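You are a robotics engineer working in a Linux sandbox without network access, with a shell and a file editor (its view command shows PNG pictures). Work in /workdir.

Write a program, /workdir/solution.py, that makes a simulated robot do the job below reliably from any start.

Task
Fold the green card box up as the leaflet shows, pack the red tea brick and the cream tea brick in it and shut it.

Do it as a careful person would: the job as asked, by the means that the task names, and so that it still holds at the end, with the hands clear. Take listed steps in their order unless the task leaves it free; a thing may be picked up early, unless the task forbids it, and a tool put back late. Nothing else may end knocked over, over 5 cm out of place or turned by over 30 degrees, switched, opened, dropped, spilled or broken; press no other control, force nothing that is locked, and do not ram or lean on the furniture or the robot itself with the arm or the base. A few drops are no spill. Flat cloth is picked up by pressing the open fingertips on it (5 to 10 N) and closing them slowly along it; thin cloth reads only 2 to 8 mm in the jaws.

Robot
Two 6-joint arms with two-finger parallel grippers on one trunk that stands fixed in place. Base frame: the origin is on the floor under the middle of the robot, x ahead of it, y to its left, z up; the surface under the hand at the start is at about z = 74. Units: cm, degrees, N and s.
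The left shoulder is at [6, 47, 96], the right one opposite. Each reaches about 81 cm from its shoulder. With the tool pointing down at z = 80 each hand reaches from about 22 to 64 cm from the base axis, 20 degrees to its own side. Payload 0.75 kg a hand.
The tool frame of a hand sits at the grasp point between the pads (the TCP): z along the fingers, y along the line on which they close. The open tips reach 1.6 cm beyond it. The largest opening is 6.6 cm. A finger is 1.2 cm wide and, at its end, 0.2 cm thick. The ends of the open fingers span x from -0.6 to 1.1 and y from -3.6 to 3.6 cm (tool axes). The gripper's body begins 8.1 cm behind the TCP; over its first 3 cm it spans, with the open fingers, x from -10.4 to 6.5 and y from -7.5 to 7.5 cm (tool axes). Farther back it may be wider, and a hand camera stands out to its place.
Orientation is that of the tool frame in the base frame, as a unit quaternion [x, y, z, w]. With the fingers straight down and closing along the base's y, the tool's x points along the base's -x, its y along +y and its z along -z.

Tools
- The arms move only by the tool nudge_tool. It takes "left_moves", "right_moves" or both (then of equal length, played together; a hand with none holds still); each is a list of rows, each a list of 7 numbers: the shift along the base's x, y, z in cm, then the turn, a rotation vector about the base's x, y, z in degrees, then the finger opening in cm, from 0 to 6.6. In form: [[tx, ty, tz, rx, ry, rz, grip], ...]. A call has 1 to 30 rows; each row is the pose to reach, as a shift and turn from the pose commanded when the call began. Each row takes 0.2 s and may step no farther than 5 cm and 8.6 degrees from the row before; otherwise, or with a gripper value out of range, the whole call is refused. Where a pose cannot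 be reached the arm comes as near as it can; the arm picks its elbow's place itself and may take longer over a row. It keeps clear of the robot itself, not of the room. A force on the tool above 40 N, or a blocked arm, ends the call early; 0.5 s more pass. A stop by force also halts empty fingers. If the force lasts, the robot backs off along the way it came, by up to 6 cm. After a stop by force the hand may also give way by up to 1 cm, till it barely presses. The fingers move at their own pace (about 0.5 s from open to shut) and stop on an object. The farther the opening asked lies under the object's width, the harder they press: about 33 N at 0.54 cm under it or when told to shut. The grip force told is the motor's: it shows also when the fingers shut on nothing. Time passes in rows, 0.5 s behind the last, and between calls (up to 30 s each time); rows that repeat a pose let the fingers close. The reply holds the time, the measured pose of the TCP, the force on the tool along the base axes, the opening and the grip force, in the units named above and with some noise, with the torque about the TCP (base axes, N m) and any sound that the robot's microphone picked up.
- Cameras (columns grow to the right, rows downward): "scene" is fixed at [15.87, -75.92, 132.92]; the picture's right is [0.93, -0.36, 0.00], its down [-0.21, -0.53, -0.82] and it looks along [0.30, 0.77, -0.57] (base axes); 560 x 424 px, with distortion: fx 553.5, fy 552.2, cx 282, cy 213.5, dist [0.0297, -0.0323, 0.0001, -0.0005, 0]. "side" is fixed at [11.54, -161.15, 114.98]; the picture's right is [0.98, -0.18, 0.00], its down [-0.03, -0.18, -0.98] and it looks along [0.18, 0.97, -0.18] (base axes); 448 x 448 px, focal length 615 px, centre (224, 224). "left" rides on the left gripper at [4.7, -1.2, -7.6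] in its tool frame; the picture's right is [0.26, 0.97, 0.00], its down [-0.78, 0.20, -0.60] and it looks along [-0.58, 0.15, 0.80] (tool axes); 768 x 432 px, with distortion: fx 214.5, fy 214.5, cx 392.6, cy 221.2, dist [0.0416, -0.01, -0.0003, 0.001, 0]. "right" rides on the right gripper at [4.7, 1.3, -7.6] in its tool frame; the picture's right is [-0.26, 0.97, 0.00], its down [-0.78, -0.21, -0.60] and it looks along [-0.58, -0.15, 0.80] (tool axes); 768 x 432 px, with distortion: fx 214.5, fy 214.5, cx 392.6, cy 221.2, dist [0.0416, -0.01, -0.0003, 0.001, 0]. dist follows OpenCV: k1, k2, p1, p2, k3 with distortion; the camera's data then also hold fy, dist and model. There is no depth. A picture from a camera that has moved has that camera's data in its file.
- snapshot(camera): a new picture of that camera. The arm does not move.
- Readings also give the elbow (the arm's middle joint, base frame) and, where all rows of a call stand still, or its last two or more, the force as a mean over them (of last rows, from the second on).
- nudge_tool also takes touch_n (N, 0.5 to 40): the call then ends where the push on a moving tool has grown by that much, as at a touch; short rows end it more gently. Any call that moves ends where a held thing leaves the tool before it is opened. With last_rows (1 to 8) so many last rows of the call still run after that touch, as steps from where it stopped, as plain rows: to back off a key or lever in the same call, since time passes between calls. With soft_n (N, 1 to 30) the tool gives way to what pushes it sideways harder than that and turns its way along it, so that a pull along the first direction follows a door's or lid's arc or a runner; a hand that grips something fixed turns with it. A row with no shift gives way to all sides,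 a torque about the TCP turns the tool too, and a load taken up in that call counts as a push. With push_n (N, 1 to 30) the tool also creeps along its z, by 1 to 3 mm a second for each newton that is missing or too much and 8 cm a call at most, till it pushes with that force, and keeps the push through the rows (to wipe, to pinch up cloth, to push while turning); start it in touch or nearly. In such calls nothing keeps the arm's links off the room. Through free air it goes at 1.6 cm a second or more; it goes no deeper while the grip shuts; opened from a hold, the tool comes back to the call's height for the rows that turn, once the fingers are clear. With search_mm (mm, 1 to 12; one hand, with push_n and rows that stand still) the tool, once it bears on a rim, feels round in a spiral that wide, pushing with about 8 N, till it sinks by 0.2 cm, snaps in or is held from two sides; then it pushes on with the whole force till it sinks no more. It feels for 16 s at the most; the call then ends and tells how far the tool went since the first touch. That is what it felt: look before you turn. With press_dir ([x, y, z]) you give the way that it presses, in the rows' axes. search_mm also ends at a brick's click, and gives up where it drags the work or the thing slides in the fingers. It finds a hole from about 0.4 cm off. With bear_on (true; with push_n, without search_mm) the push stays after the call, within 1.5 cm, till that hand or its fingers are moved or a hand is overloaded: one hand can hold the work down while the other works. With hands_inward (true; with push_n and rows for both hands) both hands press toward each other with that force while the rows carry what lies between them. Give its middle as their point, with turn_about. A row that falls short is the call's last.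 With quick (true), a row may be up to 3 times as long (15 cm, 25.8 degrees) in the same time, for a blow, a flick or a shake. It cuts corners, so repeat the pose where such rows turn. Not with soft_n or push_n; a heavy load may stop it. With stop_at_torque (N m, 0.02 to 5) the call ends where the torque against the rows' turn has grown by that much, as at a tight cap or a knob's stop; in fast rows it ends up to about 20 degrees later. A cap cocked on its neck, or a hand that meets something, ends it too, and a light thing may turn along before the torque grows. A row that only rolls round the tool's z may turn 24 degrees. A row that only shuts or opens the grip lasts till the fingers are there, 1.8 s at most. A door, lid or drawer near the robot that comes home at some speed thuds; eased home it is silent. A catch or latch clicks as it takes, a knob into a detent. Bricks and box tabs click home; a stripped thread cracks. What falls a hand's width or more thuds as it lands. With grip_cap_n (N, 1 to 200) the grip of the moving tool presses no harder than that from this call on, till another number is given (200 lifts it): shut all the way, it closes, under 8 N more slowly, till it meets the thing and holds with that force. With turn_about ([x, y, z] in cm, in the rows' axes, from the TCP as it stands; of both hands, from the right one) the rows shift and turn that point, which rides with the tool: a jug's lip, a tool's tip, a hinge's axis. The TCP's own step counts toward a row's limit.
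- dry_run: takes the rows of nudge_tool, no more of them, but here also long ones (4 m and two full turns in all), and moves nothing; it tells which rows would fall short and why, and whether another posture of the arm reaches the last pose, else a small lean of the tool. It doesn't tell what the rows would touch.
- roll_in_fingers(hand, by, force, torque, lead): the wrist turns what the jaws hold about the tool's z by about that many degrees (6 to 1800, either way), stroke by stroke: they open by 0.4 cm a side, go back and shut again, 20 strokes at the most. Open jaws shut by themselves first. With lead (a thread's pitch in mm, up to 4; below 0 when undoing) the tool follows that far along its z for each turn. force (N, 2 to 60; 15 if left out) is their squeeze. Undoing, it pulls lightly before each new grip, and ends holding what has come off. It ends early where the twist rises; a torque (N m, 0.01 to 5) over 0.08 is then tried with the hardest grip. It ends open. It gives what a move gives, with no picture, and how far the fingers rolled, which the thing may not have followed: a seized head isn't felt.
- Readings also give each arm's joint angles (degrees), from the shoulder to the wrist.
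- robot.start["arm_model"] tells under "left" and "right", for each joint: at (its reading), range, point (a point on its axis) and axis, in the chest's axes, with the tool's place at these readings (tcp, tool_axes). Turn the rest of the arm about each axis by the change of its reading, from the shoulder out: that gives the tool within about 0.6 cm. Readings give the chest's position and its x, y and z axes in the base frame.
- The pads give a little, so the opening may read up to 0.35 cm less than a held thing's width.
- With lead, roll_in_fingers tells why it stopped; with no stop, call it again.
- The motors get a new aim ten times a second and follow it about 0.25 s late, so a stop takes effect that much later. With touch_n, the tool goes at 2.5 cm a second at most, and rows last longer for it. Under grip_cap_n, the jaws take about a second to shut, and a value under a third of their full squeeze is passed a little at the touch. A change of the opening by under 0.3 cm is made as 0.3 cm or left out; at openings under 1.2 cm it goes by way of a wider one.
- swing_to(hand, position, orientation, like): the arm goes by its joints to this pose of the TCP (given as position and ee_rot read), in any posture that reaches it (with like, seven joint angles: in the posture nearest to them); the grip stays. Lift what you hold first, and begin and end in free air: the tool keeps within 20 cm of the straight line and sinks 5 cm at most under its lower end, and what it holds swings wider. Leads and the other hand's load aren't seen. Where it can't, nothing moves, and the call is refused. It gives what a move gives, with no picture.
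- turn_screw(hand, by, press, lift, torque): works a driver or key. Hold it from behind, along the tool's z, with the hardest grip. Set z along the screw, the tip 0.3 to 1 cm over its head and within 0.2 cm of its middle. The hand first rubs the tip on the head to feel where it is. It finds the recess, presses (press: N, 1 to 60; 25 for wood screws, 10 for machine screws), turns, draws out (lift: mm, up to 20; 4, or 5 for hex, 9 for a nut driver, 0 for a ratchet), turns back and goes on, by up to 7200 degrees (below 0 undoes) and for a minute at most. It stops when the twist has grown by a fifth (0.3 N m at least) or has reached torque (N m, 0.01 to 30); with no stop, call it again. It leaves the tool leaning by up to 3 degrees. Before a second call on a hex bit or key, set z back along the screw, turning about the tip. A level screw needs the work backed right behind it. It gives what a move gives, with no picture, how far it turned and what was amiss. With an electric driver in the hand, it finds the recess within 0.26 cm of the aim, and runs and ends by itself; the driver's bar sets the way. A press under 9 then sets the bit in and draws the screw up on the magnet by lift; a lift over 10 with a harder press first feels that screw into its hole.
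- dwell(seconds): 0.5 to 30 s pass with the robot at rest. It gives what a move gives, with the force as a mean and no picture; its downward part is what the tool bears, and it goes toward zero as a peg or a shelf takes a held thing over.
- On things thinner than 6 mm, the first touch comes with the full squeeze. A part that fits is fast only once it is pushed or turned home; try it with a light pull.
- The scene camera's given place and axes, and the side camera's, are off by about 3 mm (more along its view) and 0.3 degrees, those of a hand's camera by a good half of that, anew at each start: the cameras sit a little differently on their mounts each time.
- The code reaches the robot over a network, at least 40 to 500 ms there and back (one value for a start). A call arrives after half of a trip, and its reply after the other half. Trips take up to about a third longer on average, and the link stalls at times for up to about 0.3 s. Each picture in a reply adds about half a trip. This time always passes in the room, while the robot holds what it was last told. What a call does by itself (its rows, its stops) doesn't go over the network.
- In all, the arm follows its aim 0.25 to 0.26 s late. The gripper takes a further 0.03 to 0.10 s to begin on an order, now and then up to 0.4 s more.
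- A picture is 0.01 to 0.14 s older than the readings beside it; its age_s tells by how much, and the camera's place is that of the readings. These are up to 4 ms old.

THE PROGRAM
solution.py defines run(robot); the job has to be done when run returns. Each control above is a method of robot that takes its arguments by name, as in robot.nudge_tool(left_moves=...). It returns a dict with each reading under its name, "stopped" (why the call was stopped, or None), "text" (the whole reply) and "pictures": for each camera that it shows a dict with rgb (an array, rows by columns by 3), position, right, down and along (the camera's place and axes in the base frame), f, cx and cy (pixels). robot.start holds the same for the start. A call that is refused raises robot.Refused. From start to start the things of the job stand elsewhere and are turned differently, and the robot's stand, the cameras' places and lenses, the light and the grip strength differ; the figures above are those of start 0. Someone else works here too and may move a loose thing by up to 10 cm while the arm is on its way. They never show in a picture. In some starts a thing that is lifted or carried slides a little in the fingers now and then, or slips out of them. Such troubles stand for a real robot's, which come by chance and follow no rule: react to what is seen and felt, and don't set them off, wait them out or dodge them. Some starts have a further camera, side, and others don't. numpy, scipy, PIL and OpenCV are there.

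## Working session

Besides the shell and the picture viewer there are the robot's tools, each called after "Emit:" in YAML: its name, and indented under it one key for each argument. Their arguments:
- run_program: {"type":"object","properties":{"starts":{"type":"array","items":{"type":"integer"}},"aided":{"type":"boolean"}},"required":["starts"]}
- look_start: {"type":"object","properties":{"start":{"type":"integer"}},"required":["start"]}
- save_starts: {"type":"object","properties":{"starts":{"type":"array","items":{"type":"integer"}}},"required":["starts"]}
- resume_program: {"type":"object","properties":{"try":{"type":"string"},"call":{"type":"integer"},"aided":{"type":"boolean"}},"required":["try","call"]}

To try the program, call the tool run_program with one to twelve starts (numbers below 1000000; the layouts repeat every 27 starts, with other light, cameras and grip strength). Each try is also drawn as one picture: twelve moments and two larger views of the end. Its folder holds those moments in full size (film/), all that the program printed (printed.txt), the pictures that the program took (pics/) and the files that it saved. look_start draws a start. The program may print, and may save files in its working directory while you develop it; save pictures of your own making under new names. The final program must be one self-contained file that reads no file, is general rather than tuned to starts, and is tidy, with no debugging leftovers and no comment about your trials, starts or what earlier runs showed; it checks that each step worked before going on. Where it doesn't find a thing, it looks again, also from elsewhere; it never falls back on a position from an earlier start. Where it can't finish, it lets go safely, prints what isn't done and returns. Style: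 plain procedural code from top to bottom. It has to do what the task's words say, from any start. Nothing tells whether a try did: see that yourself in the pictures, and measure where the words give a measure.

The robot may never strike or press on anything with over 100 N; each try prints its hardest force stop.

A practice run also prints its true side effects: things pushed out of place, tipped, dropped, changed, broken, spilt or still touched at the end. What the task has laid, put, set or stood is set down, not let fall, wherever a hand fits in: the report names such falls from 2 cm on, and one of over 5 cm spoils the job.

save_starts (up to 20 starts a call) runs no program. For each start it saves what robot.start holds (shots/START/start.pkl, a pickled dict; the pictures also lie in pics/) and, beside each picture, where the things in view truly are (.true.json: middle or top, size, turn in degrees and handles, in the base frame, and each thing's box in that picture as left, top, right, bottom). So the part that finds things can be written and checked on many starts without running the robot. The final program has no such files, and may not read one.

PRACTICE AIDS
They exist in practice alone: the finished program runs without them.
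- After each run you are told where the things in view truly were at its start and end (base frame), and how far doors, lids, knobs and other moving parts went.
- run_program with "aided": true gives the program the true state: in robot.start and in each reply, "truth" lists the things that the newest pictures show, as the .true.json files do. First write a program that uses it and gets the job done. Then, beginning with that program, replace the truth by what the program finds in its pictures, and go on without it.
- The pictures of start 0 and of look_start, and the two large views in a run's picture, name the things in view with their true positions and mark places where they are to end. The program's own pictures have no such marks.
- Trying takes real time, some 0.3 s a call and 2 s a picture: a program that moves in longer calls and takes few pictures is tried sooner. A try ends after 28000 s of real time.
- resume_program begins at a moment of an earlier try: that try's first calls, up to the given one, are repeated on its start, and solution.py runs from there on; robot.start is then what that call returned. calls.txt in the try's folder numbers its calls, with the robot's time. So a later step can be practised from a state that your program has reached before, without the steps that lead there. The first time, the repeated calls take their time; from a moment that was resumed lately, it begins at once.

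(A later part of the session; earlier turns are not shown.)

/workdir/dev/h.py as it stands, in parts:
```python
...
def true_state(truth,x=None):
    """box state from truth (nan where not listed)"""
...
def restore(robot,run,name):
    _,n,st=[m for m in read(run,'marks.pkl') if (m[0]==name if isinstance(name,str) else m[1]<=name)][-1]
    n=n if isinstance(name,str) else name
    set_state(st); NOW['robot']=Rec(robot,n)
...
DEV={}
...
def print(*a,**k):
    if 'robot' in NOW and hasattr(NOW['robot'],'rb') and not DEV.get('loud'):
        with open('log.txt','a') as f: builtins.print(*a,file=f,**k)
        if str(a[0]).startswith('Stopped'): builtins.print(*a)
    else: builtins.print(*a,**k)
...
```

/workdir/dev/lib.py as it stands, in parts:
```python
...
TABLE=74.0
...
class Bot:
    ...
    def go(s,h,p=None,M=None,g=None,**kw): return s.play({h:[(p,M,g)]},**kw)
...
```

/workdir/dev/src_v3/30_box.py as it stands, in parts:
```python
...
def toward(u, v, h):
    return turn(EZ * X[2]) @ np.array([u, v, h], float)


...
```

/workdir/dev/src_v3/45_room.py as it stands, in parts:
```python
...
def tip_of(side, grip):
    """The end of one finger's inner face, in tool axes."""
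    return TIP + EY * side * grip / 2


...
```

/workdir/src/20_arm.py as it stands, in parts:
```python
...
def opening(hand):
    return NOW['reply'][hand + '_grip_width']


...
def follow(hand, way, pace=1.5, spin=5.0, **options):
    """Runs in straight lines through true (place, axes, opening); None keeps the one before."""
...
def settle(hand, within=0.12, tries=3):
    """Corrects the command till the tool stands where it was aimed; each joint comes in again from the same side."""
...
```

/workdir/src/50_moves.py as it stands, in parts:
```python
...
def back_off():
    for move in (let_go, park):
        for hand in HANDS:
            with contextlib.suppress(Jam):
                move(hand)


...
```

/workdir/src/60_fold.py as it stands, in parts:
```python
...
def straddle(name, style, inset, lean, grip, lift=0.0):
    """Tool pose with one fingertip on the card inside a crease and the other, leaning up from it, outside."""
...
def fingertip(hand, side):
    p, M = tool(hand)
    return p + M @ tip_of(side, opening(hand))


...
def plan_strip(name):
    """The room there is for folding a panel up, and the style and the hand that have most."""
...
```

```bash
cd /workdir; cat src/65_carry.py src/70_front.py src/90_run.py; cat dev/h.py dev/ed.py
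```

```text
# ---------------------------------------------------------------- moving the box

USUAL = np.array([40, 7, -55.0])  # a pose of the box at which both arms reach it well
STANDS = np.array(block(range(32, 53, 2), range(-5, 20, 2), range(-105, -34, 5)), float)


def apart(a, b):
    """How unlike two poses of the box are, in cm."""
    return np.linalg.norm((np.array(a) - b) * [1, 1, 0.22], axis=-1)


def with_box_at(pose, function, *arguments):
    """What a function would give if the box stood at another pose."""
    own = X[:3].copy()
    X[:3] = pose
    result = function(*arguments)
    X[:3] = own
    return result


def footing():
    """What the box has to spare toward other things, the table's edge and the robot's stand."""
    points = outline_points(X)[::4]
    return min(gap_to_things(points) - 1.5, on_table(at(-4.5, 0, 0)) - 4, points[:, 0].min() - 12,
               points[points[:, 2] > TABLE + 3, 0].min(initial=99) - PLATE[0] - 1.5)


def route(goal):
    """Poses through which the box can slide to a goal without touching anything, if there are such."""
    start, least = X[:3].copy(), min(footing(), 0) - 0.1
    f = np.linspace(0, 1, int(max(np.linalg.norm((goal - start)[:2]) / 1.5, abs(goal[2] - start[2]) / 5)) + 3)[:, None]
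    for aside in sorted(block((0, -3, 3, -7, 7), (0, -3, 3, -7, 7), (0, -12, 12)), key=lambda aside: apart(aside, 0)):
        poses = start + (goal - start) * f + np.sin(np.pi * f) * aside
        if all(with_box_at(pose, footing) > least for pose in poses):
            return poses


def on_side(name, style, radius=2.1, grip=0.0):
    return astride(name, style, X[ANGLE[name]], radius, grip)


def plan_slide(poses):
    """The room there is for sliding the box through some poses, and the style, hand and side that have most."""
    poses = poses[np.linspace(0, len(poses) - 1, 6).astype(int)]
    plans = [(*best_style(hand, lambda style: [with_box_at(pose, on_side, name, style) for pose in poses]), hand, name)
             for hand in HANDS for name in ('side-', 'side+') if X[ANGLE[name]] > 60]
    return max(plans, key=lambda plan: plan[0])


def slide(goal):
    """Takes the box by a raised side and slides it toward a goal, as far as one grip allows."""
    poses = route(goal)
    while poses is not None and len(poses) > 2 and plan_slide(poses)[0] < 0:
        poses = poses[:-2]
    if poses is None or len(poses) < 3:
        raise GiveUp('the box cannot be moved to where the hands reach it')
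    _, style, hand, name = plan_slide(poses)
    print(f'slide {X[:3]} -> {poses[-1]} {hand} {name} {style}')  # dev
    park(other(hand))
    approach(hand, lambda: on_side(name, style, 7.5, 2.6))
    poses = poses + np.linspace(1, 0, len(poses))[:, None] * (X[:3] - poses[0])
    go(hand, *on_side(name, style, 5.2, 2.6))
    settle(hand, 0.3)
    go(hand, *on_side(name, style, grip=2.6))
    go(hand, grip=0)
    follow(hand, [with_box_at(pose, on_side, name, style) for pose in poses[1:]])
    X[:3] = poses[-1]
    go(hand, grip=2.6)
    go(hand, *on_side(name, style, 7.5, 2.6), pace=2.0)
    look(hand)


def best_pressing(spot, goal):
    """The room there is for pressing on a spot and drawing it to a goal, the two tool poses, and the hand."""
    plans = []
    for hand, tilt, roll in itertools.product(HANDS, range(0, 41, 4), (0, 160, -160)):
        M = leaning(own_way(hand, spot), tilt, roll)
        way = [(p - M @ TIP + EZ * corner((1, tilt)), M, 2.5) for p in (spot, goal)]
        plans.append((min(room(hand, way + [drawn_back(way[0], 2, 4)]), 1.5) - 0.01 * tilt, way, hand))
    return max(plans, key=lambda plan: plan[0])


def drag(hand, way):
    """Presses the fingertips on a flat thing and draws it along."""
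    park(other(hand))
    travel(hand, *drawn_back(way[0], 2, 4))
    ARM[hand]['spot'] = TIP
    go(hand, *way[0], push=-EZ * 7)
    go(hand, *way[1], push=-EZ * 7 + unit(way[1][0] - way[0][0]) * 2, pace=1.0)
    go(hand, push=(0, 0, 0), rest=0)
    go(hand, *drawn_back(way[1], 2, 4))


def drag_card(need):
    """Draws the card, which has no raised side yet, to a place near by where a step has more room, if there is one."""
    best, way, spot = min(need() + 0.4, 1.1) if need() > 0 else -np.inf, None, at(-3, 0, CARD)
    least = min(footing(), 0.5) - 0.1
    for step in sorted(np.array(block(range(-14, 15, 2), range(-14, 15, 2), [0])), key=np.linalg.norm)[1:]:
        cost = 0.03 * np.linalg.norm(step)
        if 1.1 - cost > best and all(with_box_at(X[:3] + step * f, footing) > least for f in (0.5, 1)):
            there = min(with_box_at(X[:3] + step, need), 1.1)
            spare, pressed, hand = best_pressing(spot, spot + step * 1.1) if there - cost > max(best, -0.3) else (0, None, None)
            if spare > 0:
                best, way = there - cost, (hand, pressed, step)
    if way:
        print(f'drag card {way[2]} {way[0]}')  # dev
        drag(*way[:2])
        X[:3] += way[2]
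        doubt(slice(0, 3), (1, 1, 3))
        look(way[0], False)
    return bool(way)


def arrange(need, usual, leeway=np.inf):
    """Unless a step has room as it is, moves the box to a pose where it has, as near as can be to the usual one."""
    for _ in range(5):
        if max(X[ANGLE['side+']], X[ANGLE['side-']]) <= 60:
            if drag_card(need):
                continue
            break
        spare = need()
        best, goal = (min(spare + 0.3, 1) - 0.06 * max(apart(X[:3], usual) - leeway, 0) if spare > 0 else -np.inf), None
        for pose in STANDS[np.argsort(apart(STANDS, usual))]:
            cost = 0.15 + 0.06 * apart(pose, usual)
            if 1 - cost <= best:
                break
            if apart(pose, X[:3]) > 2.5 and with_box_at(pose, footing) > 0.5:
                there = with_box_at(pose, need)
                if there > 0.3 and min(there, 1) - cost > best and route(pose) is not None:
                    best, goal = min(there, 1) - cost, pose
        if goal is None:
            break
        slide(goal)
    if need() < 0:
        raise GiveUp('there is no place for the box where the hands have room')
# ---------------------------------------------------------------- the double front wall

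WALL = ('front', 'top', 'inner')
LOCKED = {'front': 89.5, 'top': 83, 'inner': 97, 'side+': 89, 'side-': 89, 'front ear+': 90, 'front ear-': 90}
# the three angles to go through while creasing the top of the wall, each with its push along u and h
HEM = (((55, 8, 7), (-3, -7)), ((55, 14, 12), (-9, -12)), ((52, 30, 11), (-10, -12)), ((40, 58, 11), (-10, -10)),
       ((6, 106, 10), (-7, -3)), ((8, 60, 5), (0, 0)))


def wall_angles():
    return np.array([X[ANGLE[name]] for name in WALL])


def on_edge(style, angle, back=0.0):
    """Tool pose with the outer fingertip against the front panel's edge, the panel raised as a whole to an angle."""
    M = across(toward(1, 0, 0), -15, style)
    cos, sin = ray(angle) * (8.83 + back)
    return at(6.92 + cos, 0, sin + corner(style)) - M @ tip_of(style[0], 5), M, 5.0


def on_inner_wall(style, angles, grip, back=0.0):
    """Tool pose with the fingers on either face of the inner wall."""
    place = on_panel('inner', (13.7 + corner(style), 0), dict(zip(WALL, angles)))[0]
    M = across(toward(1, 0, 0), max(sum(angles), 36) - 90, style)
    return place - M @ TIP - across(toward(1, 0, 0), sum(angles) - 90, (1, 0))[:, 2] * back, M, grip


def behind_wall(style, angle, back=0.0):
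    """Tool pose with the open jaws round the front panel, the outer finger behind the front wall."""
    M = across(toward(1, 0, 0), -30, style)
    cos, sin = ray(max(angle, 55))
    apex = on_panel('front', (11.4, 0), dict(front=angle))[0]
    tip = apex + toward(sin, 0, -cos) * CARD / 2 - toward(cos, 0, sin) * 1.5 + toward(back, 0, 0)
    tip += toward(cos, 0, sin) / sin * max(TABLE + 0.25 - tip[2], 0)
    return tip + EZ * corner(style) - M @ tip_of(style[0], 6.6), M, 6.6


def compass(style, u, h):
    """Tool pose with the inner fingertip at a place and the outer one, lower down, behind the upright front wall."""
    span, drop = 7.15 - u, max(h - np.interp(h, (1.9, 3.0, 4.8, 7.0), (1.3, 1.6, 2.7, 3.5)), 0)
    grip, M = np.hypot(span, drop), across(toward(1, 0, 0), -np.arctan2(drop, span) / RAD, style)
    return at(u, 0, h + corner(style)) - M @ tip_of(-style[0], grip), M, grip


def rolling(style, curl):
    """The same with the inner fingertip on the inner wall, which is curled over by an angle."""
    inner = np.interp(curl, (65, 90, 140, 160, 180), (21, 42, 48, 80, 105))
    u, h = np.array([6.92, 4.24]) + ray(90 + curl - inner) * 0.68 + ray(90 + curl) * 3.0 + ray(curl) * CARD / 2
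    return compass(style, u, h)


def clamping(style, grip, lean=0.0, height=1.6):
    """Tool pose with the fingers on either side of the double wall."""
    M = across(toward(1, 0, 0), lean, style)
    return at(6.58, 0, height + corner(style)) - M @ TIP, M, grip


def front_way(style):
    return [on_edge(style, 0), on_edge(style, 62, -1.2), on_inner_wall(style, (22, 0, 0), 0, 3.5), on_inner_wall(style, (22, 0, 0), 0),
            on_inner_wall(style, HEM[4][0], 0), behind_wall(style, 9), compass(style, 3.0, 8.6), clamping(style, 0, 18)]


def plan_front():
    """The room there is for the right hand to make the front wall, its style, and two poses for the left to hold the card."""
    landing = at(17.5, 0, 0)[None]
    spare, style = best_style('right', front_way)
    spare = min(spare + 0.5, on_table(landing)[0], gap_to_things(landing) - 1)
    if spare < 0:
        return spare, None, None, None
    far = plan_pin('left', [(-9, 2), (-9, 5)], [on_inner_wall(style, HEM[3][0], 0)])
    near = plan_pin('left', [(-1.5, 4), (-3, 4)], [on_edge(style, 62, -1.2), behind_wall(style, 88), rolling(style, 75)])
    return min(spare, far[0] + 0.5, near[0] + 0.5), style, far[1], near[1]


def lift_front(style):
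    """Presses a fingertip against the edge of the front panel and carries it up and over."""
    hand, low = 'right', max(X[ANGLE['front']] - 9, 0)
    approach(hand, lambda: drawn_back(on_edge(style, low, 0.9), 0, 6))
    go(hand, *drawn_back(on_edge(style, low, 0.9), 0, 0.8))
    settle(hand)
    ARM[hand]['spot'] = tip_of(style[0], 5)
    expect({'front': 20}, 10)
    go(hand, *on_edge(style, low, 0.9), push=-EZ * 3 * (low == 0))
    go(hand, *on_edge(style, low), push=toward(-9, 0, -1.5))
    go(hand, *on_edge(style, low + 3), push=toward(-8, 0, 2), rest=0)
    go(hand, *on_edge(style, 18), push=toward(-8, 0, 1), pace=0.6, rest=0)
    follow(hand, [on_edge(style, angle, np.interp(angle, (25, 62), (0, -1.2))) for angle in np.linspace(25, 62, 8)],
           push=toward(-3, 0, 0), pace=1.0)
    note(hand, 'lift', 'inner')  # dev
    go(hand, *on_edge(style, 35, 2), push=(0, 0, 0))


def hem(style):
    """Pinches the inner wall and bends it over, pushing along the front wall so that the wall's top takes the crease."""
    hand = 'right'
    approach(hand, lambda: on_inner_wall(style, wall_angles(), 2.0, 3.5))
    angles = wall_angles()
    go(hand, *on_inner_wall(style, angles, 2.0, 3.5))
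    settle(hand, 0.2)
    go(hand, *on_inner_wall(style, angles, 2.0))
    go(hand, grip=0)
    ARM[hand]['spot'] = TIP + EZ * 2
    expect({'top': 50}, 20)
    expect({'front': 12, 'inner': 5}, 5)
    for goal, (u, h) in HEM:
        follow(hand, [on_inner_wall(style, step, 0) for step in np.linspace(angles, goal, 6)[1:]],
               push=toward(u, 0, h), spin=6)
        angles = goal
        if goal[1] > 50: note(hand, f'hem {goal} g {opening(hand)}', 'inner')  # dev
    go(hand, grip=2.4)
    go(hand, *on_inner_wall(style, angles, 2.4, 4))


def crease_front():
    """Lifts the front panel off the table or, once it is off, creases the top of the wall."""
    arrange(lambda: plan_front()[0], USUAL, 2)
    _, style, far, near = plan_front()
    pose_for, step = (near, lift_front) if X[ANGLE['front']] < 14 else (far, hem)
    park('right')
    pin('left', pose_for, 18)
    step(style)
    unpin('left')
    look('right')


def raise_front(style):
    """Pushes the front wall upright from behind and brings the other finger over the inner wall."""
    hand, rest = 'right', X[ANGLE['front']]
    approach(hand, lambda: drawn_back(behind_wall(style, rest, 1.0), 8))
    go(hand, *drawn_back(behind_wall(style, rest, 1.0), 0, 0.3))
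    settle(hand, 0.2)
    ARM[hand]['spot'] = tip_of(style[0], 6.6)
    expect({'front': 60, 'inner': 40})
    go(hand, *behind_wall(style, rest), push=toward(-3, 0, 0))
    for start, goal in itertools.pairwise(np.linspace(rest, 87, 4)):
        cos, sin = ray(goal)
        follow(hand, [behind_wall(style, angle) for angle in np.linspace(start, goal, 4)[1:]],
               push=toward(-5 * sin - 2 * cos, 0, 3 * cos), pace=0.8, rest=0)
    note(hand, 'raised', 'inner')  # dev
    ARM[hand]['spot'] = TIP
    follow(hand, [compass(style, 2.0, 8.0), compass(style, 3.0, 8.6)], pace=0.8, push=toward(-3, 0, 0))


def roll(style):
    """Curls the inner wall over the ears with one fingertip; half way the left hand makes room."""
    hand, curl = 'right', 65
    follow(hand, [compass(style, 3.8, 7.0)], pace=0.4)
    for goal, (u, h) in ((95, (-1, -6)), (115, (0, -10)), (130, (0, -8)), (150, (0, -4)), (172, (0, -3))):
        follow(hand, [rolling(style, step) for step in np.linspace(curl, goal, 4)[1:]], push=toward(u, 0, h), pace=0.4)
        curl = goal
        for force in (13, 17, 21):
            if goal == 130 and fingertip(hand, -style[0])[2] > TABLE + 3.3:
                go(hand, push=-EZ * force)
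        if goal in (95, 130, 172): note(hand, f'roll {goal} tip {local(fingertip(hand,-style[0]))}', 'inner')  # dev
        if goal == 95:
            unpin('left')
            shift('left', toward(-8, 0, 3))


def latch(style):
    """Squeezes the double wall and strokes the inner one down till the tabs click into their slots."""
    hand = 'right'
    for squeeze in (16, 22, 200, 13, 19):
        go(hand, *clamping(style, 1.7, -3, 2.4), push=(0, 0, 0))
        go(hand, grip=0, grip_cap_n=squeeze, rest=3)
        note(hand, f'squeeze {squeeze} g {opening(hand)} clicks {NOW["clicks"]}', 'inner')  # dev
        if NOW['clicks'] < 2:
            go(hand, *clamping(style, 0, 0, 2.2), push=-EZ * 14, rest=0)
            go(hand, *clamping(style, 0, 18, 1.2), push=-EZ * 19, spin=3)
            note(hand, f'stroke g {opening(hand)} clicks {NOW["clicks"]}', 'inner')  # dev
        go(hand, grip=1.7, grip_cap_n=200, push=(0, 0, 0))
        if NOW['clicks'] >= 2:
            break
    go(hand, grip=3.5)
    go(hand, *clamping(style, 3.5, 0, 8))


def make_front():
    """Raises the front wall and rolls its top and inner wall over the ears."""
    arrange(lambda: plan_front()[0], USUAL, 3)
    _, style, _, near = plan_front()
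    if X[ANGLE['front']] < 75:
        pin('left', near, 18)
        raise_front(style)
        roll(style)
    else:
        approach('right', lambda: clamping(style, 5, 0, 7.5))
        go('right', *clamping(style, 5, 0, 2.4))
    latch(style)
    park('left')
    if NOW['clicks'] >= 2:
        expect(LOCKED, 0.1)
        NOW['locked'] = set(LOCKED)
    doubt(slice(0, 3), (0.7, 0.7, 2))
    look('right')


def fold_front():
    till(lambda: X[ANGLE['top']] > 40, crease_front, 10, 'the top of the front wall is not creased')
    NOW['clicks'] = 0
    till(lambda: NOW['clicks'] >= 2, make_front, 4, 'the front wall is not locked')
# ---------------------------------------------------------------- the job

def fold_lid_edges():
    """Folds the wings and the flap in while the lid still lies on the table; the flap is to stay springy."""
    for name in sorted(('wing+', 'wing-'), key=lambda name: -plan_strip(name)[0]):
        fold_strip(name, 163, 92)
    fold_strip('flap', 100, 46)


def run(robot):
    begin(robot)
    steps = [('find the things', survey), ('make room', clear_ground), ('fold the sides up', fold_sides),
             ('fold the ears in', fold_ears), ('make the front wall', fold_front),
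             ('fold the wings and the flap', fold_lid_edges),
             ('raise the back wall', lambda: till(lambda: X[ANGLE['back']] > 38, raise_back, 4, 'the back wall is not up')),
             ('pack the red brick', lambda: pack_brick('red')), ('pack the cream brick', lambda: pack_brick('cream')),
             ('shut the lid', lambda: till(is_shut, shut, 4, 'the lid does not stay shut'))]
    steps = dev_steps(steps)  # dev
    try:
        while steps:
            mark(steps[0][0])  # dev
            steps[0][1]()
            del steps[0]
    except (GiveUp, Jam, robot.Refused) as trouble:
        print(f'Stopped: {trouble}. Not done: {", ".join(name for name, _ in steps)}.')
    back_off()
"""dev harness: loads src/*.py into one namespace"""
import sys,glob,pickle,time; sys.path.insert(0,'/workdir/dev')
for _f in sorted(glob.glob('/workdir/src/*.py')): exec(compile(open(_f).read(),_f,'exec'))
from rec import Rec,read,unpack,pack
import lib
np.set_printoptions(precision=2,suppress=True,linewidth=200)
TN={'front':'front wall','top':'wall top','inner':'inner wall','back':'back wall','lid':'lid','flap':'lid flap'}
for m,w in (('+','right'),('-','left')): TN.update({'side'+m:w+' side','front ear'+m:w+' front ear','back ear'+m:w+' back ear','wing'+m:w+' lid wing'})
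SHORT={n:n.replace('front ear','fe').replace('back ear','be').replace('side','s').replace('wing','w') for n in NAMES}
def true_state(truth,x=None):
    """box state from truth (nan where not listed)"""
    th=lib.tstate(truth); s=np.full(17,np.nan)
    for n,t in TN.items():
        if t in th: s[ANGLE[n]]=th[t]['now']
    P=[(PANELS[n][1],th[TN[n]]['pivot']) for n in ('front','back','side+','side-') if TN[n] in th]
    if '' in th: P.append(((0,0),th['']['centre']))
    if len(P)>=2:
        a=np.array([complex(*p[0]) for p in P]); b=np.array([complex(*p[1][:2]) for p in P])
        r=((b-b.mean())*(a-a.mean()).conj()).sum(); r/=abs(r); c=b.mean()-r*a.mean(); s[:3]=c.real,c.imag,np.degrees(np.angle(r))
    return s,(th['']['tilt'],th['']['centre'][2]) if '' in th else None
def fmt(s): return f"({s[0]:.2f},{s[1]:.2f},{s[2]:.1f}) "+' '.join(f"{SHORT[n]}={s[ANGLE[n]]:.0f}" for n in NAMES[1:] if abs(s[ANGLE[n]])>=1.5)
def peek(tag='',cams=('scene',),use=False):
    s=np.full(17,np.nan); t=None
    for c in cams:
        r=NOW['robot'].snapshot(camera=c); s1,t1=true_state(r['truth']); s=np.where(np.isnan(s),s1,s); t=t or t1
    print(f"#{NOW['robot'].n} {tag} TRUE",fmt(s),'' if t is None or (t[0]==0 and t[1]<74.25) else f'tilt {t}')
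    if use: X[:17]=np.where(np.isnan(s),X[:17],s)
    return s
def local(p): return turn(EZ*X[2]).T@(p-at(0,0,0))
def tell(h,tag=''):
    p,M=tool(h); a=aimed(h); B=turn(EZ*X[2]).T; r=NOW['reply']
    print(f"#{NOW['robot'].n} {tag} {h[0]} tcp {local(p)} miss {B@(p-a[0])} rot {(B@turn_of(M@a[1].T)).round(1)} F {(B@r[h+'_ft_force']).round(0)} g {r[h+'_grip_width']} {r[h+'_finger_force']}",r['stopped'] or '')
def draw(view,state,sc=1):
    im=cv2.resize(np.ascontiguousarray(view['rgb'][:,:,::-1]),None,fx=sc,fy=sc,interpolation=cv2.INTER_CUBIC); m=cv2.resize(view['hidden'],None,fx=sc,fy=sc)
    im[(m>0)&(cv2.erode(m,np.ones((3,3),'u1'))==0)]=(255,128,0)
    _,pix,nor,_=edges_in_view(view,state,np.ones(len(NAMES),bool))
    if len(pix):
        off,found=find_edges(view,pix,nor,np.full(len(pix),3.0))
        for p,ok in zip((pix+0.5)*sc-0.5,found&(abs(off)<1.2)): cv2.circle(im,(int(p[0]*16),int(p[1]*16)),16,(255,0,255) if ok else (0,0,255),-1,cv2.LINE_AA,4)
    return im
import copy
def snap_state(): return copy.deepcopy((X,COV.astype('f8'),ARM,{k:(pack(v) if k=='reply' else v) for k,v in NOW.items() if k not in ('robot','view','views','floor')},BRICKS))
def set_state(st):
    X[:],COV[:]=st[:2]
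    for h in HANDS: ARM[h].clear(); ARM[h].update({'unsure':np.eye(6)*0.2,**copy.deepcopy(st[2][h])})
    NOW.update(copy.deepcopy(st[3])); NOW.setdefault('floor',np.array([[-99.,0]])); NOW.setdefault('locked',set()); BRICKS.clear(); BRICKS.update(copy.deepcopy(st[4]) if st[4:] else {})
def mark(name):
    n=NOW['robot'].n; print(f'== mark {name} call {n}')
    with open('marks.pkl','ab') as f: pickle.dump((name,n,snap_state()),f)
def restore(robot,run,name):
    _,n,st=[m for m in read(run,'marks.pkl') if (m[0]==name if isinstance(name,str) else m[1]<=name)][-1]
    n=n if isinstance(name,str) else name
    set_state(st); NOW['robot']=Rec(robot,n)
_send=send
def ang(name,cam='left'):
    r=NOW['robot'].snapshot(camera=cam); s=true_state(r['truth'])[0]; X[:17]=np.where(np.isnan(s),X[:17],s); return s[ANGLE[name]]
def note(hand,text,name=None):
    if name:
        r=NOW['robot'].snapshot(camera=hand); t=true_state(r['truth'])[0]; text+=" is "+"/".join(f"{t[ANGLE[n]]:.0f}" for n in (('front','top','inner') if name=='inner' else (name,)))
    print(f"#{NOW['robot'].n}",text)
def heard(): return [l for l in NOW['reply']['text'].split('\n') if any(w in l for w in ('sound','click','hear','thud','micro'))]
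def offline(run,name):
    _,n,st=[m for m in read(run,'marks.pkl') if (m[0]==name if isinstance(name,str) else m[1]<=name)][-1]; set_state(st)

# ---- new dev hooks
def send(*a,**k):
    try: _send(*a,**k)
    finally:
        with open('marks.pkl','ab') as f: pickle.dump((NOW['robot'].n,NOW['robot'].n,snap_state()),f)

def report(hand,found):
    tr=NOW['robot'].last.get('truth'); m,n=NOW['fit']; out=f"#{NOW['robot'].n} {hand[0]} {'ok' if found else 'MISS'} {m.sum():.0f}/{n.sum():.0f}"
    if NOW.get('unmet') and found: out+=' unmet '+','.join(SHORT[k] for k in NOW['unmet'])
    if unknown(): out+=' unk '+','.join(SHORT[k] for k in unknown())
    if tr:
        s,t=true_state(tr); d=X[:17]-s; d[2]=wrap(d[2])
        out+=f" d({d[0]:.1f},{d[1]:.1f},{d[2]:.1f}) "+' '.join(f"{SHORT[k]}={s[ANGLE[k]]:.0f}"+(f"[{X[ANGLE[k]]:.0f}]" if abs(d[ANGLE[k]])>2.5 else '') for k in NAMES[1:] if abs(s[ANGLE[k]])>=2 or abs(d[ANGLE[k]])>2.5)
        if t and (t[0]>0 or t[1]>74.25): out+=f' tilt {t}'
    else: out+=' '+fmt(X)
    print(out)
def report_brick(colour,score,place):
    tr=[t for t in NOW['robot'].last.get('truth',[]) if t['name']=='tea brick']; out=f"#{NOW['robot'].n} brick {colour} {score:.2f} {np.array(place).round(1)}"
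    if tr:
        t=min(tr,key=lambda t:np.hypot(t['centre'][0]-place[0],t['centre'][1]-place[1])); out+=f" d({place[0]-t['centre'][0]:.1f},{place[1]-t['centre'][1]:.1f},{(place[2]-t['yaw']+90)%180-90:.0f})"
    print(out)
def note(hand,text,name=None):
    if name and 'truth' in NOW['robot'].start:
        r=NOW['robot'].snapshot(camera=hand); t,tl=true_state(r['truth']); text+=" is "+"/".join(f"{t[ANGLE[n]]:.0f}" for n in {'inner':WALL,'lid':('back','lid','flap')}.get(name,(name,)))
        if tl and tl[0]>2: text+=f' tilt {tl[0]}'
    print(f"#{NOW['robot'].n}",text)
DEV={}
def dev_steps(steps):
    if 'resume' in DEV: restore(NOW['robot'].rb,*DEV['resume'])
    if 'then' in DEV: DEV['then']()
    names=[n for n,_ in steps]; find=lambda w:[k for k,n in enumerate(names) if w in n][0]
    return steps[find(DEV.get('first','find')):find(DEV.get('last','shut'))+1]

# ---- quiet logging: everything goes to log.txt in the try's folder when run on the robot
import builtins,os
_seen={}
def print(*a,**k):
    if 'robot' in NOW and hasattr(NOW['robot'],'rb') and not DEV.get('loud'):
        with open('log.txt','a') as f: builtins.print(*a,file=f,**k)
        if str(a[0]).startswith('Stopped'): builtins.print(*a)
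    else: builtins.print(*a,**k)
def report(hand,found):
    tr=NOW['robot'].last.get('truth'); m,n=NOW['fit']; out=f"#{NOW['robot'].n} {hand[0]} {'' if found else 'MISS '}{m.sum():.0f}/{n.sum():.0f}"
    if NOW.get('unmet') and found: out+=' unmet '+','.join(SHORT[k] for k in NOW['unmet'])
    if unknown(): out+=' unk '+','.join(SHORT[k] for k in unknown())
    s,t=true_state(tr) if tr else (X[:17].copy(),None)
    d=X[:17]-s; d[2]=wrap(d[2])
    if tr and np.abs((d[:3]-_seen.get('d',0))*[1,1,0.3]).max()>0.2: out+=f" d({d[0]:.1f},{d[1]:.1f},{d[2]:.1f})"; _seen['d']=d[:3]
    if apart(X[:3],_seen.get('pose',0))>0.7: out+=f" at({X[0]:.1f},{X[1]:.1f},{X[2]:.0f})"; _seen['pose']=X[:3].copy()
    for k in NAMES[1:]:
        now=np.array([s[ANGLE[k]],X[ANGLE[k]]])
        if not np.isnan(now[0]) and np.abs(now-_seen.get(k,0)).max()>2.5:
            out+=f" {SHORT[k]}={now[0]:.0f}"+(f"[{now[1]:.0f}]" if abs(now[0]-now[1])>2.5 else ''); _seen[k]=now
    if t and (t[0]>1 or t[1]>74.3): out+=f' tilt {t}'
    print(out)
def sub(f,a,b,n=1):
    f='/workdir/src/'+f; s=open(f).read(); assert a in s,(f,a); open(f,'w').write(s.replace(a,b) if n==0 else s.replace(a,b,n))
def cut(f,a,b,new):
    f='/workdir/src/'+f; s=open(f).read(); i=s.index(a); j=s.index(b,i+1) if b else len(s); open(f,'w').write(s[:i]+new+s[j:])
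```

```bash
cd /workdir; grep -h "prise" runs/074_start*/log.txt | cut -c1-140 | awk '{print}' | head -120; ls runs | tail -5; cat solution.py
```

```text
#51 prise side+ rest -0 a 1.2 lean -6.0 span 5.35 got (6.08, -0.55)->2.62 f 0.2 is 0
#67 prise side+ rest -1 a 1.1 lean -2.4 span 5.26 got (4.95, -0.2)->4.03 f 9.0 is 45
#80 prise side+ rest 24 a 2.0 lean -1.4 span 5.80 got (5.33, -0.14)->3.17 f 0.5 is 108
#126 prise side- rest -0 a 1.2 lean -2.4 span 5.35 got (5.28, -0.22)->2.62 f 0.1 is 21
#139 prise side- rest 22 a 1.9 lean -1.4 span 5.80 got (5.58, -0.17)->2.85 f 0.1 is 110
#340 prise wing+ rest -0 a 1.2 lean -3.6 span 4.55 got (4.5, -0.28)->1.98 f 0.1 is 0
#354 prise wing+ rest -3 a 1.0 lean -3.8 span 4.34 got (4.31, -0.27)->1.99 f 0.2 is 12
#366 prise wing+ rest 7 a 1.6 lean -1.4 span 4.95 got (4.91, -0.13)->2.96 f 7.8 is 56
#379 prise wing+ rest 34 a 2.4 lean -1.4 span 5.17 got (5.03, -0.13)->1.83 f 0.9 is 127
#425 prise wing- rest -0 a 1.2 lean -6.2 span 4.55 got (4.43, -0.48)->3.04 f 4.3 is 51
#438 prise wing- rest 27 a 2.4 lean -1.4 span 5.39 got (5.12, -0.12)->1.9 f 0.2 is 128
#467 prise flap rest 0 a 1.2 lean -3.1 span 4.40 got (4.07, -0.2)->2.92 f 12.8 is 46
#477 prise flap rest 23 a 2.4 lean -1.4 span 5.34 got (5.05, -0.12)->2.17 f 0.1 is 127
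#57 prise side- rest -0 a 1.2 lean -2.7 span 5.35 got (5.36, -0.2)->2.6 f 0.1 is 5
#70 prise side- rest 6 a 1.6 lean -1.4 span 5.71 got (5.54, -0.14)->3.72 f 14.9 is 47
#83 prise side- rest 20 a 1.9 lean -1.4 span 5.80 got (5.69, -0.12)->3.51 f 13.2 is 65
#94 prise side- rest 31 a 2.2 lean -1.4 span 5.80 got (5.15, -0.13)->2.7 f 0.1 is 110
#135 prise side+ rest -0 a 1.2 lean -2.3 span 5.35 got (5.3, -0.18)->2.6 f 0.0 is 0
#151 prise side+ rest -0 a 1.2 lean -2.6 span 5.33 got (5.2, -0.22)->2.6 f 0.0 is 0
#169 prise side+ rest 0 a 1.2 lean -2.1 span 5.36 got (4.99, -0.18)->2.6 f 0.1 is 0
#188 prise side+ rest 0 a 1.2 lean -2.2 span 5.37 got (5.49, -0.22)->2.57 f 0.1 is 0
#207 prise side+ rest 0 a 1.2 lean -2.2 span 5.36 got (5.17, -0.19)->2.55 f 0.0 is 0
#224 prise side+ rest 0 a 1.2 lean -2.3 span 5.38 got (5.23, -0.22)->2.7 f 0.0 is 0
#243 prise side+ rest 0 a 1.2 lean -2.2 span 5.38 got (5.2, -0.23)->2.63 f 0.0 is 0
#262 prise side+ rest 1 a 1.2 lean -2.1 span 5.40 got (5.2, -0.21)->2.55 f 0.1 is 0
#281 prise side+ rest 1 a 1.3 lean -2.1 span 5.41 got (5.41, -0.2)->2.68 f 0.1 is 0
#297 prise side+ rest 1 a 1.3 lean -1.9 span 5.41 got (5.33, -0.17)->2.68 f 0.1 is 0
#315 prise side+ rest 1 a 1.3 lean -2.3 span 5.42 got (5.38, -0.22)->2.57 f 0.1 is 0
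#331 prise side+ rest 2 a 1.3 lean -2.0 span 5.45 got (5.41, -0.2)->2.7 f 0.0 is 0
#350 prise side+ rest 2 a 1.3 lean -2.1 span 5.44 got (5.25, -0.23)->2.55 f 0.0 is 0
#367 prise side+ rest 2 a 1.3 lean -2.2 span 5.45 got (5.25, -0.21)->2.6 f 0.1 is 0
#50 prise side+ rest -0 a 1.2 lean -2.2 span 5.35 got (5.21, -0.23)->2.64 f 0.1 is 4
#66 prise side+ rest 3 a 1.4 lean -2.7 span 5.52 got (5.51, -0.26)->3.76 f 10.3 is 48
#79 prise side+ rest 27 a 2.1 lean -1.4 span 5.80 got (5.74, -0.19)->3.12 f 0.0 is 108
#116 prise side- rest -0 a 1.2 lean -5.6 span 5.35 got (5.19, -0.51)->3.72 f 12.8 is 47
#126 prise side- rest 21 a 1.9 lean -1.4 span 5.80 got (5.68, -0.14)->3.65 f 0.0 is 96
#61 prise side+ rest -0 a 1.2 lean -2.9 span 5.35 got (5.33, -0.26)->2.54 f 0.0 is 22
#76 prise side+ rest 22 a 2.0 lean -1.4 span 5.80 got (5.57, -0.12)->3.65 f 8.7 is 80
#134 prise side- rest -0 a 1.2 lean -3.2 span 5.35 got (5.4, -0.3)->2.47 f 0.1 is 18
#145 prise side- rest 18 a 1.8 lean -1.4 span 5.80 got (5.38, -0.12)->3.48 f 11.5 is 64
#162 prise side- rest 29 a 2.2 lean -1.4 span 5.80 got (5.26, -0.15)->2.86 f 4.7 is 82
#60 prise side+ rest -0 a 1.2 lean -2.9 span 5.35 got (5.15, -0.26)->4.36 f 9.7 is 55
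#71 prise side+ rest 26 a 2.1 lean -1.4 span 5.80 got (5.41, -0.12)->3.17 f 1.8 is 104
#100 prise side- rest 0 a 1.2 lean -2.7 span 5.35 got (5.48, -0.28)->2.71 f 0.1 is 6
#110 prise side- rest 5 a 1.5 lean -1.4 span 5.64 got (5.71, -0.18)->3.73 f 11.8 is 47
#136 prise side- rest 26 a 2.1 lean -1.4 span 5.80 got (5.74, -0.18)->2.71 f 0.1 is 114
#369 prise wing+ rest -0 a 1.2 lean -3.2 span 4.55 got (4.46, -0.27)->3.04 f 5.4 is 46
#380 prise wing+ rest 25 a 2.4 lean -1.4 span 5.44 got (5.31, -0.14)->1.98 f 1.0 is 128
#417 prise wing- rest -0 a 1.2 lean -3.3 span 4.55 got (4.36, -0.24)->2.01 f 0.1 is 23
#430 prise wing- rest 17 a 2.3 lean -1.4 span 5.46 got (5.31, -0.11)->2.71 f 0.0 is 113
#470 prise flap rest 0 a 1.2 lean -3.5 span 4.40 got (4.19, -0.24)->2.94 f 3.7 is 47
#480 prise flap rest 25 a 2.4 lean -1.4 span 5.30 got (5.05, -0.1)->2.15 f 0.7 is 120
#54 prise side- rest 0 a 1.2 lean -2.6 span 5.35 got (5.43, -0.23)->3.34 f 0.0 is 21
#65 prise side- rest 23 a 2.0 lean -1.4 span 5.80 got (5.55, -0.16)->3.27 f 0.3 is 102
#92 prise side+ rest -0 a 1.2 lean -2.6 span 5.35 got (5.43, -0.25)->2.66 f 0.0 is 5
#107 prise side+ rest 3 a 1.4 lean -2.6 span 5.53 got (5.28, -0.22)->3.69 f 14.4 is 44
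#117 prise side+ rest 18 a 1.8 lean -1.4 span 5.80 got (5.51, -0.13)->3.65 f 12.2 is 59
#132 prise side+ rest 27 a 2.1 lean -1.4 span 5.80 got (5.47, -0.15)->2.93 f 6.1 is 100
#375 prise wing+ rest -0 a 1.2 lean -3.7 span 4.55 got (4.48, -0.29)->1.98 f 0.2 is 19
#386 prise wing+ rest 22 a 2.4 lean -1.4 span 5.50 got (5.51, -0.12)->2.58 f 2.4 is 118
#423 prise wing- rest -0 a 1.2 lean -2.9 span 4.55 got (4.52, -0.22)->1.94 f 0.2 is 21
#436 prise wing- rest 18 a 2.4 lean -1.4 span 5.53 got (5.17, -0.1)->2.85 f 13.1 is 60
#453 prise wing- rest 27 a 2.4 lean -1.4 span 5.39 got (4.98, -0.11)->1.98 f 1.6 is 116
#485 prise flap rest -0 a 1.2 lean -3.8 span 4.40 got (4.03, -0.24)->2.96 f 14.7 is 47
#495 prise flap rest 22 a 2.4 lean -1.4 span 5.36 got (5.05, -0.12)->1.71 f 0.8 is 127
074_start33
074_start39
074_start44
074_start51
075_start33
import sys; sys.path.insert(0,'/workdir/dev')
import h
from h import *
def edge(style,angle,back,lean,grip):
    M = across(toward(1, 0, 0), lean, style)
    cos, sin = ray(angle) * (8.83 + back)
    return at(6.92 + cos, 0, sin + corner(style)) - M @ tip_of(style[0], grip), M, grip
def height():
    t=true_state(NOW['robot'].snapshot(camera='right')['truth'])[0]; a=np.radians(np.cumsum([t[ANGLE[n]] for n in WALL]))
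    return np.sin(a)@[4.1,0.68,4.05]
def run(robot):
    restore(robot,'74_33',263); hand='right'; style=plan_front()[1]; print(style)
    for F,lean,down in ((8,-15,1.5),(8,-15,6),(12,-15,1.5),(5,-15,1.5),(8,-4,1.5),(8,-30,1.5),(8,-45,3),(12,-30,5),(8,-15,1.5)):
      try:
        g=5 if lean>-20 else 3
        E=lambda a,b=0: edge(style,a,b,lean,g)
        go(hand,*drawn_back(E(0,0.9),0,3),push=(0,0,0)); go(hand,*drawn_back(E(0,0.9),0,0.8)); ARM[hand]['spot']=tip_of(style[0],g)
        go(hand,*E(0,0.9),push=-EZ*4); t0=local(fingertip(hand,style[0]))
        go(hand,*E(0),push=toward(-F-1,0,-down)); t1=local(fingertip(hand,style[0])); out=f'F{F} lean{lean} down{down}: table {t0[2]:.2f} in {t1[0]:.2f} {t1[2]-t0[2]:.2f} card {height():.2f} |'
        for a in (4,8,8,8,12):
            go(hand,*E(a),push=toward(-F,0,1),rest=0); t=local(fingertip(hand,style[0])); out+=f' ({t[0]:.1f}) {t[2]-t0[2]:.2f}/{height():.2f}'
            if t[0]<14.5: break
        print(out)
        go(hand,*E(12,1.5),push=(0,0,0))
      except Jam as j: print('jam',j)
```

```bash
cd /workdir; sed -n 1,200p runs/074_start30/log.txt | awk 'NR>8 && NR<36' | cut -c1-150; python3 dev/trace.py 74_30 right 118 136 2>&1 | cut -c1-160; cat dev/trace.py
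```

```text
#32 brick cream 0.75 [ 64.2 -20.7   4. ] d(0.5,-0.4,-1)
== mark make room call 32
== mark fold the sides up call 32
drag card [-4 -6  0] left
#40 l 234/279 unmet s- at(44.2,-1.8,-112)
#43 r 214/232
#57 prise side- rest -0 a 1.2 lean -2.7 span 5.35 got (5.36, -0.2)->2.6 f 0.1 is 5
#61 r 223/244 s-=5
#63 r 207/219
#70 prise side- rest 6 a 1.6 lean -1.4 span 5.71 got (5.54, -0.14)->3.72 f 14.9 is 47
#74 r 191/202 d(0.7,0.2,-0.4) at(45.3,-1.4,-113) s-=20
#83 prise side- rest 20 a 1.9 lean -1.4 span 5.80 got (5.69, -0.12)->3.51 f 13.2 is 65
#87 r 179/192 at(46.4,-1.4,-112) s-=31
#94 prise side- rest 31 a 2.2 lean -1.4 span 5.80 got (5.15, -0.13)->2.7 f 0.1 is 110
#98 r 162/175 s-=58
drag card [-4  0  0] left
#106 l 186/218 d(0.9,-0.0,-0.4) at(44.0,-1.8,-111)
#109 r 174/186 d(0.8,0.2,-0.6)
#117 bend side- rest 59 g 2.24 f 3.7 tips [ 0.22 -4.24  0.44] [ 0.2  -6.11  1.68] want 150 is 138
#122 r 192/209 s-=82
#124 r 148/151
#135 prise side+ rest -0 a 1.2 lean -2.3 span 5.35 got (5.3, -0.18)->2.6 f 0.0 is 0
#139 r 149/151
#151 prise side+ rest -0 a 1.2 lean -2.6 span 5.33 got (5.2, -0.22)->2.6 f 0.0 is 0
#155 r 149/151
#169 prise side+ rest 0 a 1.2 lean -2.1 span 5.36 got (4.99, -0.18)->2.6 f 0.1 is 0
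#173 r 148/151 at(43.5,-1.3,-113)
119 tips [ -0.06 -10.24   1.79] [-0.01 -3.84  0.39] miss [-0.03  0.08 -0.06] push [ 0.  0. -5.] F [-5.  0.  6.] g 6.55 
120 tips [ -0.01 -10.24   2.13] [ 0.04 -3.78  0.75] miss [-0.   0.1 -0.2] push [0. 0. 0.] F [-0.  0. -2.] g 6.6 
121 tips [ -0.13 -11.18   6.14] [-0.12 -4.58  6.1 ] miss [-0.13  0.08 -0.31] push [0. 0. 0.] F [-7.  2. -2.] g 6.6 
123 tips [-0.02  5.02  6.3 ] [-0.   11.62  6.34] miss [-0.02  0.36 -0.16] push [0. 0. 0.] F [ 7. -4.  1.] g 6.6 
125 tips [0.03 6.47 1.45] [ 0.03 12.63  0.89] miss [0.03 0.06 0.08] push [0. 0. 0.] F [ 7. -4.  2.] g 6.19 
126 tips [0.21 6.33 0.74] [ 0.19 12.46  0.15] miss [ 0.2  -0.09 -0.06] push [ 0.  0. -6.] F [-1.  1.  9.] g 6.16 
127 tips [0.23 6.32 0.65] [ 0.19 12.46  0.15] miss [ 0.21 -0.09 -0.05] push [ 0.  0. -6.] F [-5.  3.  6.] g 6.16 
128 tips [0.25 6.34 0.57] [ 0.21 12.48  0.15] miss [ 0.22 -0.06 -0.04] push [ 0.  0. -6.] F [-2.  2.  6.] g 6.16 
129 tips [0.22 6.32 0.43] [ 0.22 12.47  0.14] miss [ 0.22 -0.08 -0.06] push [ 0.  0. -6.] F [-1.  0.  7.] g 6.16 
130 tips [0.23 6.31 0.38] [ 0.26 12.52  0.17] miss [ 0.24 -0.05 -0.02] push [ 0.  0. -6.] F [-4.  2.  6.] g 6.21 
131 tips [0.33 6.27 0.39] [ 0.35 12.48  0.17] miss [ 0.33 -0.1  -0.1 ] push [ 0.  0. -3.] F [-0. -0.  2.] g 6.21 
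132 tips [0.33 6.32 0.36] [ 0.32 12.51  0.16] miss [ 0.32 -0.06 -0.12] push [  0.   0. -16.] F [-1.  1. 15.] g 6.19 
133 tips [0.33 6.38 0.41] [ 0.3  11.68  0.23] miss [ 0.31 -0.01 -0.06] push [  0.  -3. -17.] F [-6.  8. 11.] g 5.3 
134 tips [0.35 6.9  0.52] [0.34 8.83 2.26] miss [ 0.33  0.09 -0.49] push [  0.  -3. -17.] F [-1.  3. 15.] g 2.6 
136 tips [0.35 6.54 0.52] [ 0.31 11.89  3.64] miss [ 0.32 -0.26 -0.02] push [ 0.  0. -5.] F [ 7. -3.  4.] g 6.19 
import sys; sys.path.insert(0,'/workdir/dev')
import h; from h import *
# trace.py RUN hand first last : fingertips after each move
run,hand,a,b=sys.argv[1],sys.argv[2],int(sys.argv[3]),int(sys.argv[4])
for name,n,st in read(run,'marks.pkl'):
    if a<=n<=b and not isinstance(name,str):
        set_state(st); r=NOW['reply']; B=turn(EZ*X[2]).T; p,M=tool(hand); am=aimed(hand)
        print(n,'tips',local(fingertip(hand,1)),local(fingertip(hand,-1)),'miss',B@(p-am[0]),'push',(B@ARM[hand]['push']).round(0),'F',(B@r[hand+'_ft_force']).round(0),'g',r[hand+'_grip_width'],(r['stopped'] or '')[:30])
```

```bash
cd /workdir; cat > solution.py <<'E'
import sys; sys.path.insert(0,'/workdir/dev')
import h
from h import *
def truth(hand): return true_state(NOW['robot'].snapshot(camera=hand)['truth'])[0]
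def trial(hand,name,style,lean0,extra,P,cap,share,upto=9):
    (u, v), out, width = STRIPS[name]; out, flip = toward(*out, 0), style[0]
    inset=1.2; span=inset+width
    go(hand, *straddle(name, style, inset, lean0, span + 0.7, 0.9), pace=2.0,push=(0,0,0),grip_cap_n=200); settle(hand)
    ARM[hand]['spot'] = tip_of(-flip*(1-2*share), span)
    lean=lean0+extra
    go(hand, *straddle(name, style, inset, lean, span + 0.7), push=-EZ * 3, rest=0)
    go(hand, push=-EZ * (P-1), rest=0)
    z0=[fingertip(hand,s)[2]-TABLE for s in (-flip,flip)]
    go(hand, *straddle(name, style, inset, lean, span - 0.2)[:2], width - 1.4, push=-EZ * P - out * 3, grip_cap_n=cap)
    z1=[fingertip(hand,s)[2]-TABLE for s in (-flip,flip)]; g1=opening(hand)
    ARM[hand]['spot'] = tip_of(-flip, span)
    follow(hand, [(*straddle(name, style, inset, l, span - 0.2)[:2], None) for l in np.linspace(lean, lean0+upto, 4)[1:]], spin=6)
    z2=[fingertip(hand,s)[2]-TABLE for s in (-flip,flip)]; g2=opening(hand)
    t=truth(hand)
    print(f'extra {extra} P {P} cap {cap} share {share}: z',np.r_[z0,z1,z2],f'g {g1} {g2} tip rose {z2[1]-z0[1]:.2f} edge {width*np.sin(t[ANGLE[name]]*RAD):.2f}')
    go(hand, *straddle(name, style, inset, lean0+upto, 6.2), push=-EZ*5, grip_cap_n=200)
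    go(hand, *straddle(name, style, inset, lean0+upto, 6.2,1.0), push=(0,0,0))
    return t
def run(robot):
    restore(robot,'74_30',124); h.DEV['loud']=1; name='side+'; _,style,hand=plan_strip(name); print(hand,style)
    d=X[:3]-truth(hand)[:3]; 
    for extra,P,cap,share in ((-0.45,17,14,0),(-1.5,17,14,0),(-2.5,17,14,0),(-4,17,14,0),(-1.5,23,14,0.25),(-2.5,23,14,0.25),(-1.5,23,18,0.25),(-1.5,17,10,0),(-2.5,17,10,0),(-1,20,14,0.3),(-0.45,23,14,0.3)):
        try: t=trial(hand,name,style,-1.85,extra,P,cap,share)
        except Jam as j: print('jam',j); back_off(); continue
        if not np.isnan(t[0]): X[:3]=t[:3]+d
E
```

```text
(no output)
```

Emit:
resume_program:
  try: "074_start30"
  call: 124
  aided: true

```text
start 30: the program ran to its end; ended at 399 s after 111 calls; force stops 0; side effects: none; picture: runs/076_start30/film.png
truly, at the start (base frame, cm): green card box middle [45.7, 4.0, 74.1], turned -22.0 degrees; tea brick middle [48.5, -24.6, 74.8], turned 149.0 degrees; green card box inside top [45.8, 4.1, 74.3], turned -22.0 degrees; tea brick middle [63.7, -20.3, 74.8], turned -175.0 degrees; green card box left side middle [36.7, 7.6, 74.1], turned to 0.0 degrees (shut 90.0, open 0.0); green card box left front ear middle [33.3, -0.8, 74.1], turned to -0.0 degrees (shut 90.0, open 0.0); green card box left back ear middle [40.1, 15.9, 74.1], turned to 0.0 degrees (shut 90.0, open 0.0); green card box inner wall middle [40.5, -8.7, 74.1], turned to 0.0 degrees (shut 90.0, open 0.0); green card box front wall middle [42.3, -4.3, 74.1], turned to -0.0 degrees (shut 90.0, open 0.0); green card box back wall middle [49.1, 12.3, 74.1], turned to -0.0 degrees (shut 90.0, open 0.0); green card box wall top middle [41.4, -6.6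, 74.1], turned to -0.0 degrees (shut 90.0, open 0.0); green card box right front ear middle [51.2, -8.2, 74.1], turned to -0.0 degrees (shut 90.0, open 0.0); green card box left lid wing middle [44.3, 23.6, 74.1], turned to 0.0 degrees (shut 90.0, open 0.0); green card box lid middle [52.3, 20.1, 74.1], turned to 0.0 degrees (shut 90.0, open 0.0); green card box right side middle [54.7, 0.3, 74.1], turned to 0.0 degrees (shut 90.0, open 0.0); green card box right back ear middle [58.1, 8.5, 74.1], turned to 0.0 degrees (shut 90.0, open 0.0)
truly, at the end (base frame, cm): green card box middle [37.8, 1.6, 74.2], turned -30.0 degrees; tea brick middle [48.5, -24.6, 74.8], turned 149.0 degrees; green card box inside top [37.9, 1.7, 74.3], turned -30.0 degrees; tea brick middle [63.7, -20.3, 74.8], turned -175.0 degrees; green card box right side middle [46.2, -3.3, 74.2], turned to 0.3 degrees (shut 90.0, open 0.0); green card box right front ear middle [41.6, -11.2, 74.2], turned to 0.2 degrees (shut 90.0, open 0.0); green card box right back ear middle [50.7, 4.4, 74.2], turned to 0.4 degrees (shut 90.0, open 0.0); green card box front wall middle [33.3, -6.2, 74.2], turned to 0.1 degrees (shut 90.0, open 0.0); green card box back wall middle [42.4, 9.3, 74.2], turned to 0.0 degrees (shut 90.0, open 0.0); green card box wall top middle [32.1, -8.2, 74.2], turned to -0.0 degrees (shut 90.0, open 0.0); green card box inner wall middle [30.9, -10.2, 74.2], turned to -0.0 degrees (shut 90.0, open 0.0); green card box right lid wing middle [54.3, 12.4, 74.2], turned to 0.0 degrees (shut 90.0, open 0.0); green card box left side middle [31.0, 5.6, 76.2], turned to 81.6 degrees (shut 90.0, open 0.0); green card box left front ear middle [26.3, -2.3, 76.2], turned to -0.1 degrees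 (shut 90.0, open 0.0); green card box left back ear middle [35.5, 13.3, 76.2], turned to -0.1 degrees (shut 90.0, open 0.0); green card box lid middle [46.6, 16.6, 74.2], turned to -0.0 degrees (shut 90.0, open 0.0)
truly, parts that move: green card box left side turns from 90 (shut) to 0 (open) degrees: 0 at the start, 0 to 138.2 on the way, 81.6 at the end; green card box left front ear turns from 90 (shut) to 0 (open) degrees: -0 at the start, -8.2 to -0 on the way, -0.1 at the end; green card box left back ear turns from 90 (shut) to 0 (open) degrees: 0 at the start, -8.2 to 0 on the way, -0.1 at the end; green card box inner wall turns from 90 (shut) to 0 (open) degrees: 0 at the start, 0 to 0 on the way, -0 at the end; green card box front wall turns from 90 (shut) to 0 (open) degrees: -0 at the start, -0 to 0.1 on the way, 0.1 at the end; green card box back wall turns from 90 (shut) to 0 (open) degrees: -0 at the start, -0 to 0.1 on the way, 0 at the end; green card box wall top turns from 90 (shut) to 0 (open) degrees: -0 at the start, -0 to -0 on the way, -0 at the end; green card box right front ear turns from 90 (shut) to 0 (open) degrees: -0 at the start, -0 to 0.2 on the way, 0.2 at the end
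right (-1, 25)
extra -0.45 P 17 cap 14 share 0: z [0.39 0.17 0.4  0.21 0.41 0.74] g 5.41 2.73 tip rose 0.57 edge 0.02
extra -1.5 P 17 cap 14 share 0: z [0.47 0.11 0.39 0.14 0.39 0.88] g 4.94 3.9 tip rose 0.76 edge 0.66
extra -2.5 P 17 cap 14 share 0: z [0.59 0.13 0.44 0.16 0.45 0.89] g 4.73 3.64 tip rose 0.75 edge 0.70
extra -4 P 17 cap 14 share 0: z [0.72 0.13 0.49 0.16 0.41 0.75] g 4.39 2.68 tip rose 0.62 edge -0.00
extra -1.5 P 23 cap 14 share 0.25: z [0.45 0.13 0.41 0.15 0.39 0.71] g 5.02 2.68 tip rose 0.58 edge 0.00
extra -2.5 P 23 cap 14 share 0.25: z [0.58 0.13 0.44 0.17 0.41 0.89] g 4.39 3.9 tip rose 0.76 edge 0.75
extra -1.5 P 23 cap 18 share 0.25: z [0.45 0.11 0.4  0.15 0.46 0.91] g 4.47 3.61 tip rose 0.80 edge 0.71
extra -1.5 P 17 cap 10 share 0: z [0.45 0.11 0.41 0.15 0.39 0.92] g 4.68 4.37 tip rose 0.81 edge 0.77
extra -2.5 P 17 cap 10 share 0: z [0.58 0.14 0.47 0.18 0.41 0.9 ] g 4.81 4.08 tip rose 0.76 edge 0.74
extra -1 P 20 cap 14 share 0.3: z [0.42 0.12 0.4  0.14 0.45 0.96] g 4.91 3.9 tip rose 0.84 edge 0.75
extra -0.45 P 23 cap 14 share 0.3: z [0.39 0.12 0.4  0.18 0.4  0.85] g 4.47 3.9 tip rose 0.72 edge 0.68
```

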